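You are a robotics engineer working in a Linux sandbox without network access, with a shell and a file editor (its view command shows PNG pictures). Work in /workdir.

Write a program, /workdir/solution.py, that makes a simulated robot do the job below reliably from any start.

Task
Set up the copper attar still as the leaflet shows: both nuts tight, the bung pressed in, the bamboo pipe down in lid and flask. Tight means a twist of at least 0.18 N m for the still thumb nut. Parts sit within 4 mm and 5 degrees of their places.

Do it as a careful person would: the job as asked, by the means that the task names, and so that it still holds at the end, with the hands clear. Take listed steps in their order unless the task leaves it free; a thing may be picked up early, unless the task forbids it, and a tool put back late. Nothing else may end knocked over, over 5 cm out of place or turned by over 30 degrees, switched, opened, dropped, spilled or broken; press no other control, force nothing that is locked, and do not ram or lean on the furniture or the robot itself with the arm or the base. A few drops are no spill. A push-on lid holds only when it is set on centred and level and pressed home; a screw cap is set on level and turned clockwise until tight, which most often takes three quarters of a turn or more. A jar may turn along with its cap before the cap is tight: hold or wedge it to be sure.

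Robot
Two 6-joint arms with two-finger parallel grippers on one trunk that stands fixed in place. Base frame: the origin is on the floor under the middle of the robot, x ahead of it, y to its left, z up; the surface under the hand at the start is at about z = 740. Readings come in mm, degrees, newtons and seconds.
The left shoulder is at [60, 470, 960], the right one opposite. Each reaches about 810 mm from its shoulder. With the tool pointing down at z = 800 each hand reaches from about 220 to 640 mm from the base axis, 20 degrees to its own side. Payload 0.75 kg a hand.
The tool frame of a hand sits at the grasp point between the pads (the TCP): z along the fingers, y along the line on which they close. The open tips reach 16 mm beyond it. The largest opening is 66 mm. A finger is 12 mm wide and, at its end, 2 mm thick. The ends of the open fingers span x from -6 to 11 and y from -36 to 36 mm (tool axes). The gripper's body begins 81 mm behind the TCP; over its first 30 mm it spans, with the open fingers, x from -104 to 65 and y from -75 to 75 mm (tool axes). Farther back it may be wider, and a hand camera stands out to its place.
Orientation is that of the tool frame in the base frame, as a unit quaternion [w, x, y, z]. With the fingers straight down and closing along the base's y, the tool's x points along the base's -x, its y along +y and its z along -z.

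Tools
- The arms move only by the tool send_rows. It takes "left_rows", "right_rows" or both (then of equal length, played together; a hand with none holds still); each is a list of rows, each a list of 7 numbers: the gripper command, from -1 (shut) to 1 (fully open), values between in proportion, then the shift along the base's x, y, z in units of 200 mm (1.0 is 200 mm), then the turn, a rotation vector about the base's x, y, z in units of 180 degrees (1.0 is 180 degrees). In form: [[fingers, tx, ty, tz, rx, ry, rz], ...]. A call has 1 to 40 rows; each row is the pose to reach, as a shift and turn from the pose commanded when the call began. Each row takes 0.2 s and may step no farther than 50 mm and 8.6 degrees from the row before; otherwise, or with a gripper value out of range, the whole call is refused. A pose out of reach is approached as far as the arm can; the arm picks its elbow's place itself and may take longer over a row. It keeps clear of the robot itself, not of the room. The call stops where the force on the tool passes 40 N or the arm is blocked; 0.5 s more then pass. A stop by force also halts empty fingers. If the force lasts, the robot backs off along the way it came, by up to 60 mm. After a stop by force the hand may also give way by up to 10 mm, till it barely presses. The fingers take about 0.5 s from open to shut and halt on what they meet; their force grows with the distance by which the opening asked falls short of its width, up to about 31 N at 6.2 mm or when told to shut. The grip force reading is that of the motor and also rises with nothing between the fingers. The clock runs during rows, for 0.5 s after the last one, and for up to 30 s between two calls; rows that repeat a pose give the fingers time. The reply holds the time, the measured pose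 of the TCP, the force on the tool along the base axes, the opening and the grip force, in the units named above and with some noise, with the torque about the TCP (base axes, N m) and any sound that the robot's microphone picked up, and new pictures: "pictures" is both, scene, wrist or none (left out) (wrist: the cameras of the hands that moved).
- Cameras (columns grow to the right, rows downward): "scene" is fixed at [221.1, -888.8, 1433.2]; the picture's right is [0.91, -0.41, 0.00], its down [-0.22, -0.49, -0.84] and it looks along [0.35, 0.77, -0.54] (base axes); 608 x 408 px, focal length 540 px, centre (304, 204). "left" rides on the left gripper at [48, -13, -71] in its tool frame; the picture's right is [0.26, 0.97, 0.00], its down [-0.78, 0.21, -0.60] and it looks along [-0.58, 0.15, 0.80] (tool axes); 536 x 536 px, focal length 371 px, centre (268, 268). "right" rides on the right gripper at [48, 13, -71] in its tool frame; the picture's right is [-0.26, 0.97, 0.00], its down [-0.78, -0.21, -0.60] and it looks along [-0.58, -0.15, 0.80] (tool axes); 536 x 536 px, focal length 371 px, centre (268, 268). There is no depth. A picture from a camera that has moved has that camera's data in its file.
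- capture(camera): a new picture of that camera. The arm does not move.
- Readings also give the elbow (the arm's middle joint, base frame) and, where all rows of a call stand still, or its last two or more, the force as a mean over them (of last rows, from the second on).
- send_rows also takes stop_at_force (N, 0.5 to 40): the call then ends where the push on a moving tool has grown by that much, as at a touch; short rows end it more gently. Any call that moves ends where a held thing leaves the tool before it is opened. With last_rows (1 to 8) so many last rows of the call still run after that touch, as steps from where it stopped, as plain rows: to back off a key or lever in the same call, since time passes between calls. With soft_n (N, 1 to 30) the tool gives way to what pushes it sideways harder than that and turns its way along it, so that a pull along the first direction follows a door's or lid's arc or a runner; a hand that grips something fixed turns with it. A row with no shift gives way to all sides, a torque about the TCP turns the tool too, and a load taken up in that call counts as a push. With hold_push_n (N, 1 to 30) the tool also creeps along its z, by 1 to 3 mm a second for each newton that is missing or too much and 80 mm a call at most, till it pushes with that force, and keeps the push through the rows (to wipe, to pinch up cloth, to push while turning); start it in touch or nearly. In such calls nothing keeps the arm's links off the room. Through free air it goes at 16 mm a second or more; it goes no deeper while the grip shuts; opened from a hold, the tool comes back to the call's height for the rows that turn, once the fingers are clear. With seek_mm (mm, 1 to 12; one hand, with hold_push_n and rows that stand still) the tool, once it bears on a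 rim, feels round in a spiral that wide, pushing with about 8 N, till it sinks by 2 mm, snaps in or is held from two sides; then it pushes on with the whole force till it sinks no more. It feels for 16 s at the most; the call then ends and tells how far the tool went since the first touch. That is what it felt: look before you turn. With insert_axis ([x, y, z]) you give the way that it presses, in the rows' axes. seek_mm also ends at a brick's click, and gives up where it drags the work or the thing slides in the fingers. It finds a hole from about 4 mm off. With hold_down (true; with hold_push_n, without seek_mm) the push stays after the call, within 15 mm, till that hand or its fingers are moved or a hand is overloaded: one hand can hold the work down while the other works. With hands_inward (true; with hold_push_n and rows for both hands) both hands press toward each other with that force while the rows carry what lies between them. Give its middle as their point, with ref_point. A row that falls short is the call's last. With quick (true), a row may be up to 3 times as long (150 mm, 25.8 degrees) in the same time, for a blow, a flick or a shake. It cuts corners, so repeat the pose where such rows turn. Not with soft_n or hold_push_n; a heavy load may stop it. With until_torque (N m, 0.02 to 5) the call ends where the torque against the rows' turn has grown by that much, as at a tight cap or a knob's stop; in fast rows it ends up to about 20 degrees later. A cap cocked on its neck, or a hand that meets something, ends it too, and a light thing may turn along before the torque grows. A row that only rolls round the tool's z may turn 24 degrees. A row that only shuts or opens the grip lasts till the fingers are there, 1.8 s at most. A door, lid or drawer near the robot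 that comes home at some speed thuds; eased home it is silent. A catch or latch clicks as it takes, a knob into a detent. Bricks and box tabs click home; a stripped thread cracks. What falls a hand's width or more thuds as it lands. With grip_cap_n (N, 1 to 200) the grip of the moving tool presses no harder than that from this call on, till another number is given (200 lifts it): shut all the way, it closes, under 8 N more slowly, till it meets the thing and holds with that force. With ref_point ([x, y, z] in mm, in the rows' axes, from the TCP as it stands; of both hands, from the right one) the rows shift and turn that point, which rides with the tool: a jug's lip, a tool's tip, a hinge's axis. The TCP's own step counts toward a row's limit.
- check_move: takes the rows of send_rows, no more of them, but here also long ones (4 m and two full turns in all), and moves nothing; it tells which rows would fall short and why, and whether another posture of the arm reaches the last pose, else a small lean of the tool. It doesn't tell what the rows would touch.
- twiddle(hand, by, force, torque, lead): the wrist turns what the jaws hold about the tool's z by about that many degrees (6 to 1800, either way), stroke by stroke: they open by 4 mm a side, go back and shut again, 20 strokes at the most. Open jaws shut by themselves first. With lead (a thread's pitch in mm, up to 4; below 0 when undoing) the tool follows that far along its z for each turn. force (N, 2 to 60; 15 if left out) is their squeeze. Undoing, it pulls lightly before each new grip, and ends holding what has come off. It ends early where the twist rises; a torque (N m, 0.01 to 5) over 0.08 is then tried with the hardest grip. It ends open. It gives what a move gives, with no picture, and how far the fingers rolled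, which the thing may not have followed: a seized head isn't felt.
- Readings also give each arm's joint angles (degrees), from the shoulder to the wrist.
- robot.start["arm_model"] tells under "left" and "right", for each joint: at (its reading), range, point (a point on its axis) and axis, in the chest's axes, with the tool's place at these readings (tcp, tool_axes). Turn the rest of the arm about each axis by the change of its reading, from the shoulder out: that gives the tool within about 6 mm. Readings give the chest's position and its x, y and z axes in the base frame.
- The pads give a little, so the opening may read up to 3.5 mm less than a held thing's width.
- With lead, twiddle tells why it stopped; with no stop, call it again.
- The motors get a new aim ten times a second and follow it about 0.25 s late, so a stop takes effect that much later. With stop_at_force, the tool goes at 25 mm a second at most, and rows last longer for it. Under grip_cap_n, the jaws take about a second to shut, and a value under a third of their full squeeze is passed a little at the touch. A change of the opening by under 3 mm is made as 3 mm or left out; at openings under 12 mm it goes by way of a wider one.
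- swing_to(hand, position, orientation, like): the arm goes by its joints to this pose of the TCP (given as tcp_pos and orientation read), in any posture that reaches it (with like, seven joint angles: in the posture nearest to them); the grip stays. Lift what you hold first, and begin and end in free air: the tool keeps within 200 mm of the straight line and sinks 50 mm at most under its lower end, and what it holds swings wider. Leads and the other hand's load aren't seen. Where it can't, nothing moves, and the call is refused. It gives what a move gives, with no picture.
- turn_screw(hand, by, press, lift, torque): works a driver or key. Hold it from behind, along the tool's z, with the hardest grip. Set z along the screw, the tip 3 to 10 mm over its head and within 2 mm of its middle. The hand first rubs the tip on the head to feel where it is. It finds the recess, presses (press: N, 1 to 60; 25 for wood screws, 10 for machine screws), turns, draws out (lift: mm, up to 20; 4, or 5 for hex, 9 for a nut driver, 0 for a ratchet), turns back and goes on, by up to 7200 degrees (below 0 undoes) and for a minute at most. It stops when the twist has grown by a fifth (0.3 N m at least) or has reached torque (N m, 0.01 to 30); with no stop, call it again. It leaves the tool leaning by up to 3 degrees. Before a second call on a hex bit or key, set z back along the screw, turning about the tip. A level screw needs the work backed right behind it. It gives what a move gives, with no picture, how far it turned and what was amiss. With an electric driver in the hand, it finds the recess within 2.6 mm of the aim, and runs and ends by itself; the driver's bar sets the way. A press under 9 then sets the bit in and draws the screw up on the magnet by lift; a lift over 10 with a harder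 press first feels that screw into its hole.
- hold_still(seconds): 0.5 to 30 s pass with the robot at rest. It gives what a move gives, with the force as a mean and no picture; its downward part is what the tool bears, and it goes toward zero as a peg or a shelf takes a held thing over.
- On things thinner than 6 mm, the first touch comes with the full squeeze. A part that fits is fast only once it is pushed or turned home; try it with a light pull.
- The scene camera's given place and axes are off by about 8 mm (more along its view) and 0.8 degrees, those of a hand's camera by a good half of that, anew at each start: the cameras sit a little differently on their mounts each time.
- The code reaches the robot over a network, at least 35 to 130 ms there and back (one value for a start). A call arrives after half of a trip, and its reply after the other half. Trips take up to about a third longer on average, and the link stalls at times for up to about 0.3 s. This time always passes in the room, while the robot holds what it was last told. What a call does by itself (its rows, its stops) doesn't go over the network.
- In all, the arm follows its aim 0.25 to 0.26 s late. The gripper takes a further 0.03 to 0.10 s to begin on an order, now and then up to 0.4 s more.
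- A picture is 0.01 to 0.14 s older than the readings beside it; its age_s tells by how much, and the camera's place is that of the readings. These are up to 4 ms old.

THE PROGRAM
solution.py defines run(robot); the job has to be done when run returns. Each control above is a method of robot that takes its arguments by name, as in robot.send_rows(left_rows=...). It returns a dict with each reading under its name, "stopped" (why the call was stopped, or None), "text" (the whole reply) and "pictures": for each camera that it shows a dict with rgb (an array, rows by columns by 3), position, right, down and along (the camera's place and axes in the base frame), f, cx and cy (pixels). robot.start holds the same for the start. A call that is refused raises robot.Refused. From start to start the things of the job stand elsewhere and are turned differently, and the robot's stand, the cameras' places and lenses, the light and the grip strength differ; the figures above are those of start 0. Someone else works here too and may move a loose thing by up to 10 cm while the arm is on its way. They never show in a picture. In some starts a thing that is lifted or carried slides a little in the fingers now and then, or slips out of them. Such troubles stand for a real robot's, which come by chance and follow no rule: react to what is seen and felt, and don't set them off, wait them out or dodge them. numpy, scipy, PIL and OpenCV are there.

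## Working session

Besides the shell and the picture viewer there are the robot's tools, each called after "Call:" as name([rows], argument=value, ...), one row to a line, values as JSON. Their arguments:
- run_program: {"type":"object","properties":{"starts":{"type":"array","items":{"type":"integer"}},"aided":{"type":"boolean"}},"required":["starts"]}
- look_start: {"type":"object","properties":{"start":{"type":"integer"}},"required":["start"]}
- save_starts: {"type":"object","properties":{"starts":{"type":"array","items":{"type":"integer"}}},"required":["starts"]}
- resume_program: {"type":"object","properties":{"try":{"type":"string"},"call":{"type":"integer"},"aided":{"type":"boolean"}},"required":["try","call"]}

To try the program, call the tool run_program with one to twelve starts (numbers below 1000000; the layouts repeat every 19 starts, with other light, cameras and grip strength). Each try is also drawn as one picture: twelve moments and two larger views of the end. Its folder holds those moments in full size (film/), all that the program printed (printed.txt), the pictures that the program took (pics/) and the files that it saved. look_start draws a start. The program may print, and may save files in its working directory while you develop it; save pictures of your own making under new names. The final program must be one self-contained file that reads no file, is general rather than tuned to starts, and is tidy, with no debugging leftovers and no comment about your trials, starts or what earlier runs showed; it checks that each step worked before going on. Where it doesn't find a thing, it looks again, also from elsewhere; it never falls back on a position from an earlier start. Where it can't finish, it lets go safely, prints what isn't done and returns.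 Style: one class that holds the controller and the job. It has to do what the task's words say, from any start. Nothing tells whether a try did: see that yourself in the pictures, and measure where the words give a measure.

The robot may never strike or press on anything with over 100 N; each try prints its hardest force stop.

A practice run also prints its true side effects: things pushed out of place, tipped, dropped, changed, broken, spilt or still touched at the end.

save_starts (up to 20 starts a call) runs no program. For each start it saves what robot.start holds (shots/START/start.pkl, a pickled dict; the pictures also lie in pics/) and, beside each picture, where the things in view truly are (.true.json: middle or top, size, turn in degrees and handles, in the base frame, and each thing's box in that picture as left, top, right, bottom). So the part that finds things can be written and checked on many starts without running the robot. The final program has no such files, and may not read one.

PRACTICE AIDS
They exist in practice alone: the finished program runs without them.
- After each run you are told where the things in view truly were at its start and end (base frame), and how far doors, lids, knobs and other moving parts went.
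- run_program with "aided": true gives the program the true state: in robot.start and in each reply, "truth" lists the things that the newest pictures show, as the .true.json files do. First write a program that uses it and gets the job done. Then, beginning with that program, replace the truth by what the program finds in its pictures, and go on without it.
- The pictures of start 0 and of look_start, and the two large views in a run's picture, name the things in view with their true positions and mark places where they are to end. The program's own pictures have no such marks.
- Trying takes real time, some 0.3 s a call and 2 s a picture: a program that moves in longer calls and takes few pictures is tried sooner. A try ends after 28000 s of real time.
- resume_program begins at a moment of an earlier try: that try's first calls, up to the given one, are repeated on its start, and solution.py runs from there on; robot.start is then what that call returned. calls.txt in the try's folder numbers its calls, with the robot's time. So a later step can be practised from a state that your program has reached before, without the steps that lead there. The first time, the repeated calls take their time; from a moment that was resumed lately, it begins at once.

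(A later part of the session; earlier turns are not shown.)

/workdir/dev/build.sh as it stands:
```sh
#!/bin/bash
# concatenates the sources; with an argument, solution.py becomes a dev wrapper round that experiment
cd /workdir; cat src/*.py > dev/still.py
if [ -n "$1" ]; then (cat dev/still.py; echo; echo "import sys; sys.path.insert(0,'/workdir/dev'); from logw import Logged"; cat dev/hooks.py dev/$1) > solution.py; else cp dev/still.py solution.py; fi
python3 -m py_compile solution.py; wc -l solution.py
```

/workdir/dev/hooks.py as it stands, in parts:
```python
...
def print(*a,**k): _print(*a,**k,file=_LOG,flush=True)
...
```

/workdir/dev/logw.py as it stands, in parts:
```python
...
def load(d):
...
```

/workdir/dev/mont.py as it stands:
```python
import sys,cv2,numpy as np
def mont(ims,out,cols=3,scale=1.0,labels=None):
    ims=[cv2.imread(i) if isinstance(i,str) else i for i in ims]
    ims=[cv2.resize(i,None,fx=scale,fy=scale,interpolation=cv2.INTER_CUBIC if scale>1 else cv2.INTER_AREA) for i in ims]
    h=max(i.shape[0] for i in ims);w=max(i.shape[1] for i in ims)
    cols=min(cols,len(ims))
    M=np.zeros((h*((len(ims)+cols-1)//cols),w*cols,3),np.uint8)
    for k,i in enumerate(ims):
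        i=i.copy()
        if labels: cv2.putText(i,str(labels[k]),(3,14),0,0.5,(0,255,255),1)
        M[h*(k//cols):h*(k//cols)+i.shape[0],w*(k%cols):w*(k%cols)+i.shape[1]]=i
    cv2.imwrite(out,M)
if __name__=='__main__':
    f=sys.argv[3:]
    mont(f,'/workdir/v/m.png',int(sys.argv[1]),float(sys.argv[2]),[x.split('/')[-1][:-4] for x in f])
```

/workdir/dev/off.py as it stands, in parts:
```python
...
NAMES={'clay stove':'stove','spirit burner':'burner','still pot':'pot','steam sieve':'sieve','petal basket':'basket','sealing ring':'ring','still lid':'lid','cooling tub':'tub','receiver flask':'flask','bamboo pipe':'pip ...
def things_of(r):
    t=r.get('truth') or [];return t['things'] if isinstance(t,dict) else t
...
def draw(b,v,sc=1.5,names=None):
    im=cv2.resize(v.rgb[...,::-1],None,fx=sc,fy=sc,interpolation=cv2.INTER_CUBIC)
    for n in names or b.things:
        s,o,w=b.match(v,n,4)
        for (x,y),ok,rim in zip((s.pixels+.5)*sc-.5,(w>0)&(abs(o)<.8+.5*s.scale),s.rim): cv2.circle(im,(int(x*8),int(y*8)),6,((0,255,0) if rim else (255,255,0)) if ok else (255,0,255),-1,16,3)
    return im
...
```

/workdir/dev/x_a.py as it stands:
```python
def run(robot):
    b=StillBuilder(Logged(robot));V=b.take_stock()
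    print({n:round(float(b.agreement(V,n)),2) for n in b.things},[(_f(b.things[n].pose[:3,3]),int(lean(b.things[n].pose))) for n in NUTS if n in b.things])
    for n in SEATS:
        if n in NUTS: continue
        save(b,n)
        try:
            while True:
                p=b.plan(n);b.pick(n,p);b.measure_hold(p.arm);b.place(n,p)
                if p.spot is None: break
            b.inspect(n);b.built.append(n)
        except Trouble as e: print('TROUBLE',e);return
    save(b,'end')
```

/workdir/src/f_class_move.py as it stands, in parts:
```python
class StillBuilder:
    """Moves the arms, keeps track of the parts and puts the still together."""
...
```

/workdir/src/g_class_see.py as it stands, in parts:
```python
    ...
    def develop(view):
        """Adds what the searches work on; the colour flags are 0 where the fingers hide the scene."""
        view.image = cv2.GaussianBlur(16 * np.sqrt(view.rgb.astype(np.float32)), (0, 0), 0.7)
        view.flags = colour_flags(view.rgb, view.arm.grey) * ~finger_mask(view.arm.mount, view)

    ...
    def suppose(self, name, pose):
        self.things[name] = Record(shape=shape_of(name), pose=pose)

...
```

Call:
run_program(starts=[11,0], aided=true)

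```text
start 11: the program ran to its end; ended at 530 s after 267 calls; force stops 0; side effects: none; picture: runs/013_start11/film.png
truly, at the start (base frame, mm): clay stove middle [430.0, -57.0, 787.0], turned -93.0 degrees; spirit burner middle [268.0, 477.0, 757.0], turned -149.0 degrees; still pot middle [482.0, 221.0, 800.0], turned -91.0 degrees; steam sieve middle [503.0, 438.0, 785.0], turned -147.0 degrees; petal basket middle [326.0, 376.0, 770.0], turned -4.0 degrees; sealing ring middle [253.0, 56.0, 744.0], turned 179.0 degrees; still lid middle [275.0, 218.0, 766.0], turned 0.0 degrees; cooling tub middle [551.0, -334.0, 772.0], turned -33.0 degrees; receiver flask middle [512.0, -523.0, 802.0], turned 85.0 degrees; bamboo pipe middle [391.0, -384.0, 811.0], turned -107.0 degrees; cork bung middle [251.0, -238.0, 752.0], turned -94.0 degrees; nut holder middle [260.0, -115.0, 750.0], turned -90.0 degrees; pipe holder middle [391.0, -384.0, 782.0], turned -107.0 degrees; leaflet middle [708.0, 34.0, 873.0], turned -98.0 degrees
truly, at the end (base frame, mm): clay stove middle [430.0, -57.0, 787.0], turned -93.0 degrees; still pot middle [434.0, 26.0, 862.0], turned -100.0 degrees; steam sieve middle [500.0, 440.0, 785.0], turned -144.0 degrees; petal basket middle [434.0, 27.0, 837.0], turned 165.0 degrees; sealing ring middle [253.0, 56.0, 744.0], turned 179.0 degrees; still lid middle [275.0, 218.0, 766.0], turned 0.0 degrees; cooling tub middle [551.0, -334.0, 772.0], turned -33.0 degrees; receiver flask middle [512.0, -523.0, 802.0], turned 85.0 degrees; bamboo pipe middle [391.0, -384.0, 811.0], turned -107.0 degrees; still thumb nut middle [213.0, -33.0, 748.0], turned -100.0 degrees; nut holder middle [260.0, -115.0, 750.0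], turned -90.0 degrees; pipe holder middle [391.0, -384.0, 782.0], turned -107.0 degrees

start 0: the program ran to its end; ended at 456 s after 234 calls; force stops 0; side effects: none; picture: runs/013_start0/film.png
truly, at the start (base frame, mm): clay stove middle [548.0, 5.0, 787.0], turned -93.0 degrees; spirit burner middle [315.0, 437.0, 757.0], turned -21.0 degrees; still pot middle [592.0, 264.0, 800.0], turned -90.0 degrees; steam sieve middle [640.0, 437.0, 785.0], turned 104.0 degrees; petal basket middle [467.0, 431.0, 770.0], turned -102.0 degrees; sealing ring middle [360.0, 85.0, 744.0], turned -90.0 degrees; still lid middle [355.0, 260.0, 766.0], turned -5.0 degrees; cooling tub middle [542.0, -304.0, 772.0], turned -97.0 degrees; receiver flask middle [711.0, -442.0, 802.0], turned -157.0 degrees; bamboo pipe middle [424.0, -362.0, 811.0], turned -87.0 degrees; still thumb nut middle [387.0, -152.0, 748.0], turned 92.0 degrees; still thumb nut middle [366.0, -94.0, 748.0], turned 32.0 degrees; cork bung middle [392.0, -216.0, 752.0], turned -98.0 degrees; nut holder middle [342.0, -46.0, 750.0], turned -105.0 degrees; pipe holder middle [424.0, -362.0, 782.0], turned -87.0 degrees
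truly, at the end (base frame, mm): clay stove middle [548.0, 5.0, 787.0], turned -93.0 degrees; still pot middle [549.0, 79.0, 856.0], turned -93.0 degrees; steam sieve middle [545.0, 76.0, 845.0], turned 53.0 degrees; petal basket middle [609.0, -198.0, 778.0], turned 118.0 degrees; sealing ring middle [360.0, 85.0, 744.0], turned -90.0 degrees; still lid middle [355.0, 260.0, 766.0], turned -5.0 degrees; cooling tub middle [542.0, -304.0, 772.0], turned -97.0 degrees; receiver flask middle [711.0, -442.0, 802.0], turned -157.0 degrees; bamboo pipe middle [424.0, -362.0, 811.0], turned -87.0 degrees; still thumb nut middle [387.0, -152.0, 748.0], turned 92.0 degrees; still thumb nut middle [366.0, -94.0, 748.0], turned 32.0 degrees; cork bung middle [392.0, -216.0, 752.0], turned -98.0 degrees; nut holder middle [342.0, -46.0, 750.0], turned -105.0 degrees; pipe holder middle [424.0, -362.0, 782.0], turned -87.0 degrees; leaflet middle [816.0, -60.0, 873.0], turned -81.0 degrees
```

```bash
cd /workdir; cat runs/013_start11/dev.txt | cut -c1-420
```

```text
{'stove': 0.86, 'leaflet': 0.88, 'pot': 0.76, 'lid': 0.83, 'tub': 0.89, 'flask': 0.85, 'basket': 0.85, 'ring': 0.85, 'rack': 0.77, 'pipe': 0.77, 'sieve': 0.93, 'holder': 0.81, 'burner': 0.83, 'bung': 0.9, 'nut 1': 0.86, 'nut 2': 0.72} [('(218.6,-32.7,739.5)', 0), ('(219.8,-335.7,744.3)', 26)]

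== saved burner call 62 t=114 cpu 39
 plan burner left cost 5.1 tilt 10 w 17 at (271,478,740) lean 0 
  confirm#65 0.84 d0.5  confirm#69 0.81 d0.0  gap 16.4 sag (-0.6,0.5,1.3,0.1,-0.2,-0.3)
  hold#76 0.82 (0.6,0.0,0.5,-0.4,-1.2,-0.2) drift (0.0,0.0,0.0,0.0,0.0,0.0) q (2,2,141,-0,47,3)
  hold#80 0.79 (0.7,0.2,-0.2,-2.9,-5.5,-0.5) drift (-0.3,0.8,2.8,-0.1,-0.1,0.0) q (-47,47,65,-6,59,-149)
  hold#84 0.75 (0.6,0.2,-0.1,-2.8,-5.6,-0.5) drift (-0.1,0.8,3.0,-0.1,-0.1,0.0) q (-47,45,72,-7,49,-149)
   low 3 [ 1.5 -1.   1.4];   low -2 [ 2.  -1.7  3.2];   low -3 [ 2.1 -1.8  4.1];
  inspect#99 0.63 (1.9,3.2,3.3,5.0,-3.8,-0.1)

== saved pot call 99 t=212 cpu 42
 plan pot left cost 2.1 tilt 0 w 15 at (487,223,740) lean 0 
  confirm#103 0.60 d0.2  confirm#106 0.58 d0.2  gap 15.3 sag (-2.9,4.0,-7.3,1.1,1.0,-0.0)
  hold#115 0.45 (-6.1,-0.5,1.1,5.7,1.4,-3.0) drift (0.0,0.0,0.0,-0.0,0.0,-0.0) q (-27,24,93,-1,65,125)
  hold#117 0.56 (-6.3,-0.7,0.6,5.6,1.9,-3.5) drift (0.1,0.7,0.0,-0.0,0.0,0.0) q (-46,33,64,-4,79,112)
  hold#125 0.57 (-6.2,-0.7,0.7,6.0,1.8,-3.4) drift (0.2,0.6,0.0,-0.0,0.0,-0.0) q (-46,34,64,-5,78,113)
   low 39 [0.7 0.6 1.4];   low 34 [0.8 0.6 0.4];   low 29 [1.4 0.1 2. ];   low 24 [1.1 0.4 0.1];   low 19 [1.5 0.1 1.6];   low 15 [1.3 0.6 1.9];  hold#138 0.52 (-5.1,-1.8,-0.2,9.9,4.3,-3.1) drift (0.2,0.5,0.4,0.0,-0.0,-0.0) q (-46,35,69,-5,73,113)
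   low 9 [ 2.  -0.6  1.8];   low 4 [2.5 0.1 3.8];   low -1 [2.6 0.1 8.7];
  inspect#155 0.32 (3.5,-0.5,1.3,-1.3,-2.4,0.1)

== saved sieve call 155 t=313 cpu 48
 plan sieve left cost 2.8 tilt 15 w 9.6 at (507,440,740) lean 0 
  confirm#158 0.88 d0.4  confirm#161 0.81 d0.3  STOP#166 stopped in row 10 (left hand): the held thing left the tool; the commanded pose is now the measured one []
  gap 0.0 sag (0.0,0.0,0.0,0.0,0.0,0.0)
  hold#167 0.31 (-2.2,-2.1,0.5,1.8,25.9,-0.9) drift (0.0,0.0,0.0,0.0,0.0,0.0) q (3,25,95,-19,61,93)
  hold#172 0.40 (-2.0,-1.0,-2.8,4.0,16.2,-1.8) drift (0.2,0.2,0.2,0.0,-0.0,0.0) q (-63,36,60,42,76,-75)
  hold#175 0.31 (-2.8,-1.6,-4.8,1.5,4.5,-0.9) drift (0.2,-0.1,0.5,0.0,-0.0,-0.0) q (-60,42,48,32,85,-66)
   low 94 [ 0.4 -0.2 -2.9];   low 89 [ 0.5  0.4 -0.8];   low 84 [ 1.1 -0.1  0.7];   low 72 [ 0.8  0.  -1.1];   low 60 [ 0.8 -0.2 -1.9];   low 48 [ 1.4  1.1 -2.8];   low 36 [1.4 0.1 0.6];   low 24 [ 1.1 -0.1  0.7];   low 12 [ 0.9 -0.1  0.8];   low 0 [0.6 0.3 1.1];   low -3 [ 1.4  0.5 -1.1];
  inspect#194 0.00 (0.0,0.0,0.0,-0.0,-0.0,-0.0)

== saved basket call 194 t=387 cpu 52
 plan basket left cost 3.0 tilt 10 w 19 at (329,377,740) lean 0 
  confirm#197 0.78 d0.2  confirm#200 0.79 d0.3  gap 17.9 sag (0.5,-0.6,0.6,-0.1,-0.1,0.2)
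  hold#207 0.76 (1.2,-0.1,-0.5,0.1,0.1,-0.1) drift (0.0,0.0,0.0,0.0,-0.0,0.0) q (-24,8,126,6,55,33)
  hold#211 0.81 (1.2,-0.1,-0.5,0.2,0.2,-0.1) drift (0.1,-0.9,0.3,0.0,0.1,0.1) q (-48,43,42,-3,88,-154)
  hold#218 0.83 (1.2,-0.0,-0.4,0.2,0.3,-0.1) drift (0.6,-0.4,0.6,-0.0,0.1,-0.1) q (-48,43,44,-3,87,-154)
   low 74 [0.6 0.3 2.6];   low 69 [ 0.5 -0.3 -0.2];   low 64 [ 0.9 -0.2  1.7];   low 52 [ 0.5  0.4 -3.6];   low 40 [ 1.5  0.7 -0.3];   low 28 [ 1.7  0.2 -0.5];   low 16 [ 1.6  0.5 -0.8];   low 4 [ 1.7  0.9 -0.2];   low -1 [1.5 1.  0.2];   low -3 [1.5 0.9 0.9];
  inspect#241 0.76 (-4.7,-1.1,-9.5,-2.3,4.8,0.2)

== saved ring call 241 t=476 cpu 57
 plan ring right cost 13.0 tilt 5 w 10.8 at (258,57,740) lean 0 
  STOP#245 None ["right hand out of reach, approached as far as the arm can: row 9 (row 9: the arm would meet the robot's body; short by 22.0 mm and 1.0 degrees)"]
  confirm#246 0.84 d0.1  STOP#247 None ["right hand out of reach, approached as far as the arm can: row 1 (row 1: the arm would meet the robot's body; short by 5.0 mm and 1.0 degrees)"]
  STOP#254 None ["right hand out of reach, approached as far as the arm can: row 5 (row 5: the arm would meet the robot's body; short by 8.0 mm and 0.0 degrees)"]
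  confirm#257 0.90 d0.1  STOP#258 None ["right hand out of reach, approached as far as the arm can: row 1 (row 1: the arm would meet the robot's body; short by 8.0 mm and 0.0 degrees)"]
TROUBLE the fingers missed the ring
```

```bash
cd /workdir; cat runs/013_start0/dev.txt | cut -c1-330 | tail -n +2; cat > dev/tr.py <<'E'
from off import *
for d in sys.argv[1:]:
    last={}
    for n,name,kw,r in load('/workdir/runs/'+d):
        for x in things_of(r):
            k=NAMES.get(x['name'],x['name']);v=(x['centre'],x['tilt'],x['yaw'] if k in('pot','lid','pipe','nut','stove') else 0)
            if k in last and v not in last[k]: print('#%d'%n,k,*map(int,v[0]),'t%d y%d'%v[1:],{a:b for a,b in x.items() if a not in('name','centre','size','yaw','tilt','box','foot_top_z')} or '',end='; ')
            last.setdefault(k,[]).append(v)
    print()
E
cd dev; ./build.sh x_a.py; python3 tr.py 013_start11 013_start0
cat > sh.py <<'E'
"""sh.py run call... : overlays of the snapshots"""
from off import *
def snaps(d):
    d='/workdir/runs/'+d;f=open(d+'/views.pkl','rb');pics={e[0]:e[3]['pictures'] for e in load(d) if e[1]=='capture'};out={}
    while True:
        try: tag,n,s,vs=pickle.load(f)
        except EOFError: return out
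        b=StillBuilder(Record(start={}))
        for a,x in zip(b.arms,s['arms']): vars(a).update(x)
        for k,p in s['things'].items(): b.suppose(k,p)
        vars(b).update(s['rest'])
        for c,a,q,gap,lens in vs:
            v=Record(arm=b.arms[a=='right'],joints=q,gap=gap,lens=lens,rgb=pics[c][a]['rgb'],tag=tag,n=c);out[c]=(b,v)
if __name__=='__main__':
    ims=[];lab=[];sc=float(os.environ.get('SC',1))
    for a in sys.argv[1:]:
        if 'start' in a: S=snaps(a);continue
        b,v=S[max(k for k in S if k<=int(a))];b.develop(v);ims.append(draw(b,v,sc));lab.append('%d %s'%(v.n,v.tag))
    mont(ims,'../v/m.png',int(os.environ.get('C',3)),1,lab)
E
SC=1.1 python3 sh.py 013_start11 84 106 115 138 155 161 218 241 99
```

```text
== saved burner call 62 t=113 cpu 43
 plan burner left cost 6.9 tilt 10 w 17 at (312,442,740) lean 0 
  confirm#65 0.85 d0.4  confirm#69 0.82 d0.0  gap 16.4 sag (-0.5,1.7,1.1,0.2,0.1,0.5)
  hold#75 0.79 (-0.2,0.0,-0.4,0.3,-0.9,-0.0) drift (0.0,0.0,0.0,0.0,-0.0,-0.0) q (-7,8,133,-1,48,-6)
  hold#79 0.79 (-0.7,0.2,-0.5,-2.1,-5.5,-0.3) drift (-0.6,-0.2,3.4,-0.0,-0.1,-0.0) q (-39,57,46,5,66,157)
  hold#82 0.73 (-0.8,0.3,-0.3,-3.0,-5.5,-0.5) drift (-0.1,0.0,3.3,-0.0,-0.0,0.0) q (-41,55,52,9,59,154)
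   low 3 [ 1.6 -1.7  1.4];   low -2 [ 1.3 -0.8  3. ];   low -3 [ 1.3 -0.8  4. ];
  inspect#98 0.59 (-1.1,-0.1,4.4,-1.6,1.9,0.0)

== saved pot call 98 t=210 cpu 46
 plan pot left cost 3.1 tilt 10 w 15 at (590,272,740) lean 0 
  confirm#101 0.78 d0.1  confirm#104 0.76 d0.4  gap 15.2 sag (-4.3,1.7,-9.5,0.5,1.6,-0.2)
  hold#110 0.73 (-1.1,-0.3,0.4,1.1,-0.5,-2.3) drift (0.0,0.0,0.0,0.0,0.0,-0.0) q (-20,35,76,7,62,138)
  hold#112 0.74 (-0.8,-0.5,-0.6,1.0,0.1,-2.4) drift (0.2,0.1,-0.0,0.1,-0.0,0.0) q (-38,44,47,8,83,127)
  hold#118 0.74 (-4.2,-0.9,0.8,6.2,2.2,-4.8) drift (0.2,0.1,-0.1,0.1,0.0,-0.0) q (-38,43,48,8,81,127)
   low 39 [ 1.3  1.6 -3.3];   low 34 [ 1.1  1.8 -0.4];   low 29 [1.4 1.4 1.2];   low 24 [1.1 1.6 0.8];   low 19 [ 1.4  1.4 -0.1];   low 15 [1.6 1.3 0.1];  hold#134 0.71 (-0.6,-0.7,-1.7,0.1,1.4,-3.0) drift (-0.0,0.1,-0.2,-0.0,0.1,-0.1) q (-36,42,56,2,72,132)
   low 9 [ 1.4  2.  -1.6];   low 4 [2.3 1.  1.2];   low -1 [3.1 1.  5.2];
  inspect#152 0.84 (1.1,-2.5,2.3,0.1,-0.1,0.7)

== saved sieve call 152 t=303 cpu 49
 plan sieve left cost 5.3 tilt 25 w 9.6 at (637,445,740) lean 0 
  confirm#154 0.79 d0.4  confirm#157 0.75 d0.0  gap 9.0 sag (-0.8,0.3,-2.6,0.2,0.7,-0.5)
  hold#163 0.92 (0.0,-0.1,-0.8,0.1,-0.5,-0.5) drift (0.0,0.0,0.0,0.0,0.0,-0.0) q (-6,35,80,10,40,-21)
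  hold#166 0.60 (1.4,1.2,0.7,-1.7,-2.1,0.2) drift (-0.4,0.1,-0.2,-0.1,0.0,0.0) q (-32,40,45,-5,70,18)
  hold#174 0.90 (0.3,0.3,-1.0,-1.9,5.0,0.0) drift (-0.4,0.3,-0.3,-0.1,0.1,-0.0) q (-35,42,42,-8,72,17)
   low 94 [ 0.9 -2.6  4.9];
  inspect#190 0.31 (-4.4,-2.6,102.6,-0.8,0.5,-150.0)

== saved basket call 190 t=375 cpu 53
 plan basket left cost 7.6 tilt 35 w 19 at (464,437,740) lean 0 
  confirm#193 0.81 d1.1  confirm#197 0.85 d0.2  gap 17.7 sag (0.3,-0.2,0.3,-0.4,-0.1,0.0)
  hold#206 0.86 (0.2,0.0,0.5,-0.2,-0.3,-0.1) drift (0.0,0.0,0.0,0.0,0.0,-0.0) q (-23,23,110,43,55,-120)
  hold#210 0.82 (0.3,-0.0,0.5,-0.2,-0.2,-0.1) drift (0.0,-0.0,0.0,0.0,0.0,-0.0) q (-37,32,47,-3,64,5)
  hold#217 0.81 (0.3,-0.0,0.5,-0.2,-0.3,-0.1) drift (-0.1,-0.0,-0.0,0.0,0.0,-0.0) q (-37,32,49,-4,62,6)
   low 74 [ 0.9 -0.4 -4.7];   low 69 [ 0.7  0.  -2.4];   low 64 [ 0.1  0.4 -2.1];   low 52 [ 0.3 -0.   3.6];   low 40 [-0.4  0.6  5.6];  SOUND#227 thud

  inspect#234 0.03 (4.2,-0.1,40.3,2.7,-6.1,-49.7)

== saved ring call 234 t=456 cpu 57
TROUBLE no grasp takes the ring to its place
1363 solution.py
#12 nut 213 -33 748 t0 y-100 ; #75 burner 266 478 799 t0 y0 ; #77 burner 416 334 902 t8 y0 ; #78 burner 433 26 869 t1 y0 ; #79 burner 433 28 792 t1 y0 ; #81 burner 435 28 786 t6 y0 ; #82 burner 435 28 784 t6 y0 ; #83 burner 435 28 783 t6 y0 ; #86 burner 434 27 782 t6 y0 ; #87 burner 436 27 781 t6 y0 ; #88 burner 436 27 783 t6 y0 ; #89 burner 435 27 782 t6 y0 ; #90 burner 437 26 779 t7 y0 ; #91 burner 437 25 776 t7 y0 ; #93 burner 437 26 775 t9 y0 ; #113 pot 481 220 800 t0 y-93 ; #114 pot 475 228 827 t7 y-94 ; #116 pot 433 31 901 t1 y-100 ; #118 pot 433 31 893 t1 y-100 ; #119 pot 435 31 896 t1 y-100 ; #120 pot 436 30 897 t0 y-101 ; #121 pot 435 30 898 t1 y-101 ; #122 pot 435 30 898 t1 y-100 ; #123 pot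 435 29 897 t1 y-100 ; #124 pot 435 29 899 t0 y-100 ; #126 pot 437 29 898 t0 y-100 ; #127 pot 433 29 898 t0 y-100 ; #128 pot 435 29 898 t0 y-100 ; #129 pot 436 29 894 t0 y-100 ; #130 pot 436 29 889 t0 y-100 ; #131 pot 437 29 885 t1 y-100 ; #132 pot 436 29 878 t0 y-100 ; #133 pot 437 29 875 t1 y-100 ; #134 pot 436 29 871 t1 y-100 ; #136 pot 434 29 868 t1 y-100 ; #137 pot 434 29 869 t0 y-100 ; #139 pot 434 25 868 t4 y-100 ; #140 pot 434 25 873 t3 y-100 ; #141 pot 433 28 871 t3 y-100 ; #142 pot 434 27 869 t3 y-100 ; #143 pot 435 27 872 t3 y-100 ; #144 pot 435 27 871 t3 y-100 ; #145 pot 434 26 870 t3 y-100 ; #146 pot 436 25 868 t3 y-100 ; #147 pot 437 25 867 t5 y-100 ; #149 pot 434 25 862 t6 y-100 ; #165 sieve 505 439 786 t0 y0 ; #166 sieve 500 440 785 t0 y0 ; #189 pot 434 24 862 t5 y-100 ; #206 basket 326 376 811 t0 y0 ; #208 basket 375 311 964 t7 y0 ; #209 basket 441 120 966 t10 y0 ; #210 basket 434 29 938 t3 y0 ; #212 basket 434 28 929 t3 y0 ; #213 basket 433 29 928 t3 y0 ; #214 basket 433 29 929 t3 y0 ; #216 basket 434 28 930 t3 y0 ; #217 basket 433 29 927 t3 y0 ; #219 basket 434 27 928 t3 y0 ; #220 basket 434 30 927 t3 y0 ; #221 basket 433 30 925 t3 y0 ; #222 basket 435 29 926 t3 y0 ; #224 basket 434 29 927 t3 y0 ; #225 pot 434 25 862 t5 y-100 ; #225 basket 435 29 925 t3 y0 ; #226 basket 435 29 917 t3 y0 ; #227 basket 435 28 914 t3 y0 ; #228 basket 435 29 896 t3 y0 ; #229 basket 436 30 888 t3 y0 ; #230 basket 436 29 875 t3 y0 ; #231 basket 436 29 863 t3 y0 ; #232 basket 436 30 852 t3 y0 ; #233 basket 436 30 847 t3 y0 ; #234 basket 436 30 846 t3 y0 ; #235 basket 435 28 837 t3 y0 ; #236 pot 434 26 862 t7 y-100 ; #236 basket 434 27 837 t5 y0 ; #237 pot 434 26 862 t6 y-100 ; #237 basket 434 27 837 t4 y0 ; 
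#0 nut 366 -94 748 t0 y32 ; #73 burner 315 438 757 t0 y0 ; #74 burner 315 439 798 t0 y0 ; #76 burner 433 367 899 t7 y0 ; #77 burner 550 161 893 t5 y0 ; #78 burner 551 91 790 t1 y0 ; #80 burner 551 91 784 t6 y0 ; #81 burner 552 90 784 t6 y0 ; #82 burner 553 90 784 t6 y0 ; #83 burner 554 91 784 t7 y0 ; #84 burner 553 89 782 t6 y0 ; #85 burner 554 89 783 t6 y0 ; #86 burner 553 90 783 t6 y0 ; #87 burner 553 90 783 t7 y0 ; #88 burner 553 90 782 t6 y0 ; #89 burner 555 89 779 t7 y0 ; #90 burner 555 90 776 t7 y0 ; #92 burner 554 90 775 t8 y0 ; #108 pot 593 265 801 t0 y-87 ; #109 pot 587 267 829 t2 y-87 ; #111 pot 547 90 898 t1 y-93 ; #113 pot 546 89 890 t1 y-93 ; #114 pot 552 92 896 t0 y-92 ; #115 pot 552 92 896 t0 y-93 ; #116 pot 551 91 896 t0 y-93 ; #117 pot 551 90 898 t0 y-92 ; #119 pot 551 87 898 t5 y-96 ; #120 pot 551 88 906 t5 y-96 ; #121 pot 551 88 904 t5 y-96 ; #123 pot 551 88 903 t5 y-96 ; #124 pot 551 87 903 t5 y-96 ; #126 pot 552 89 894 t5 y-96 ; #127 pot 552 89 892 t5 y-96 ; #128 pot 552 89 889 t5 y-96 ; #129 pot 552 89 883 t5 y-96 ; #130 pot 552 89 877 t5 y-96 ; #131 pot 553 89 874 t5 y-96 ; #133 pot 550 87 873 t5 y-96 ; #135 pot 549 86 869 t1 y-93 ; #136 pot 550 87 868 t1 y-93 ; #137 pot 550 87 867 t1 y-93 ; #138 pot 549 92 859 t2 y-93 ; #139 pot 551 92 862 t2 y-93 ; #140 pot 550 92 862 t2 y-93 ; #141 pot 551 92 863 t2 y-93 ; #142 pot 552 92 857 t1 y-93 ; #143 pot 553 91 856 t1 y-93 ; #144 pot 554 91 855 t0 y-92 ; #161 sieve 640 438 786 t0 y0 ; #162 sieve 639 437 823 t0 y0 ; #164 pot 554 90 856 t1 y-92 ; #164 sieve 591 156 940 t1 y0 ; #165 pot 549 79 856 t28 y-93 ; #165 sieve 581 124 954 t5 y0 ; #167 sieve 556 99 944 t4 y0 ; #168 sieve 556 99 945 t5 y0 ; #169 sieve 557 99 945 t5 y0 ; #170 sieve 557 99 946 t6 y0 ; #171 sieve 556 98 945 t6 y0 ; #172 sieve 556 98 945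 t7 y0 ; #173 pot 549 79 857 t28 y-93 ; #175 sieve 556 98 942 t6 y0 ; #176 pot 549 78 857 t29 y-92 ; #176 sieve 555 97 943 t6 y0 ; #177 sieve 550 96 944 t11 y0 ; #178 sieve 550 95 944 t12 y0 ; #179 sieve 549 95 944 t12 y0 ; #180 sieve 550 95 944 t13 y0 ; #181 sieve 549 94 944 t13 y0 ; #182 sieve 550 94 943 t14 y0 ; #183 sieve 548 97 941 t8 y0 ; #184 sieve 547 95 941 t12 y0 ; #185 sieve 545 86 936 t28 y0 ; #205 basket 467 430 810 t0 y0 ; #207 basket 489 383 1062 t6 y0 ; #208 basket 556 128 1065 t5 y0 ; #209 basket 556 88 1042 t0 y0 ; #211 basket 557 88 1032 t0 y0 ; #212 basket 559 89 1033 t1 y0 ; #214 basket 557 87 1033 t1 y0 ; #215 basket 557 86 1032 t1 y0 ; #216 basket 558 87 1031 t1 y0 ; #218 basket 559 86 1032 t1 y0 ; #219 basket 557 88 1028 t1 y0 ; #220 basket 557 88 1029 t1 y0 ; #221 basket 557 87 1030 t1 y0 ; #222 basket 558 87 1020 t1 y0 ; #223 basket 558 87 1017 t1 y0 ; #224 basket 557 87 1013 t1 y0 ; #225 sieve 545 85 936 t29 y0 ; #225 basket 558 87 1007 t1 y0 ; #226 sieve 546 76 934 t42 y0 ; #226 basket 558 87 997 t2 y0 ; #227 sieve 545 76 845 t21 y0 ; #227 basket 609 -198 779 t13 y0 ; #228 basket 609 -198 778 t14 y0 ; 
```

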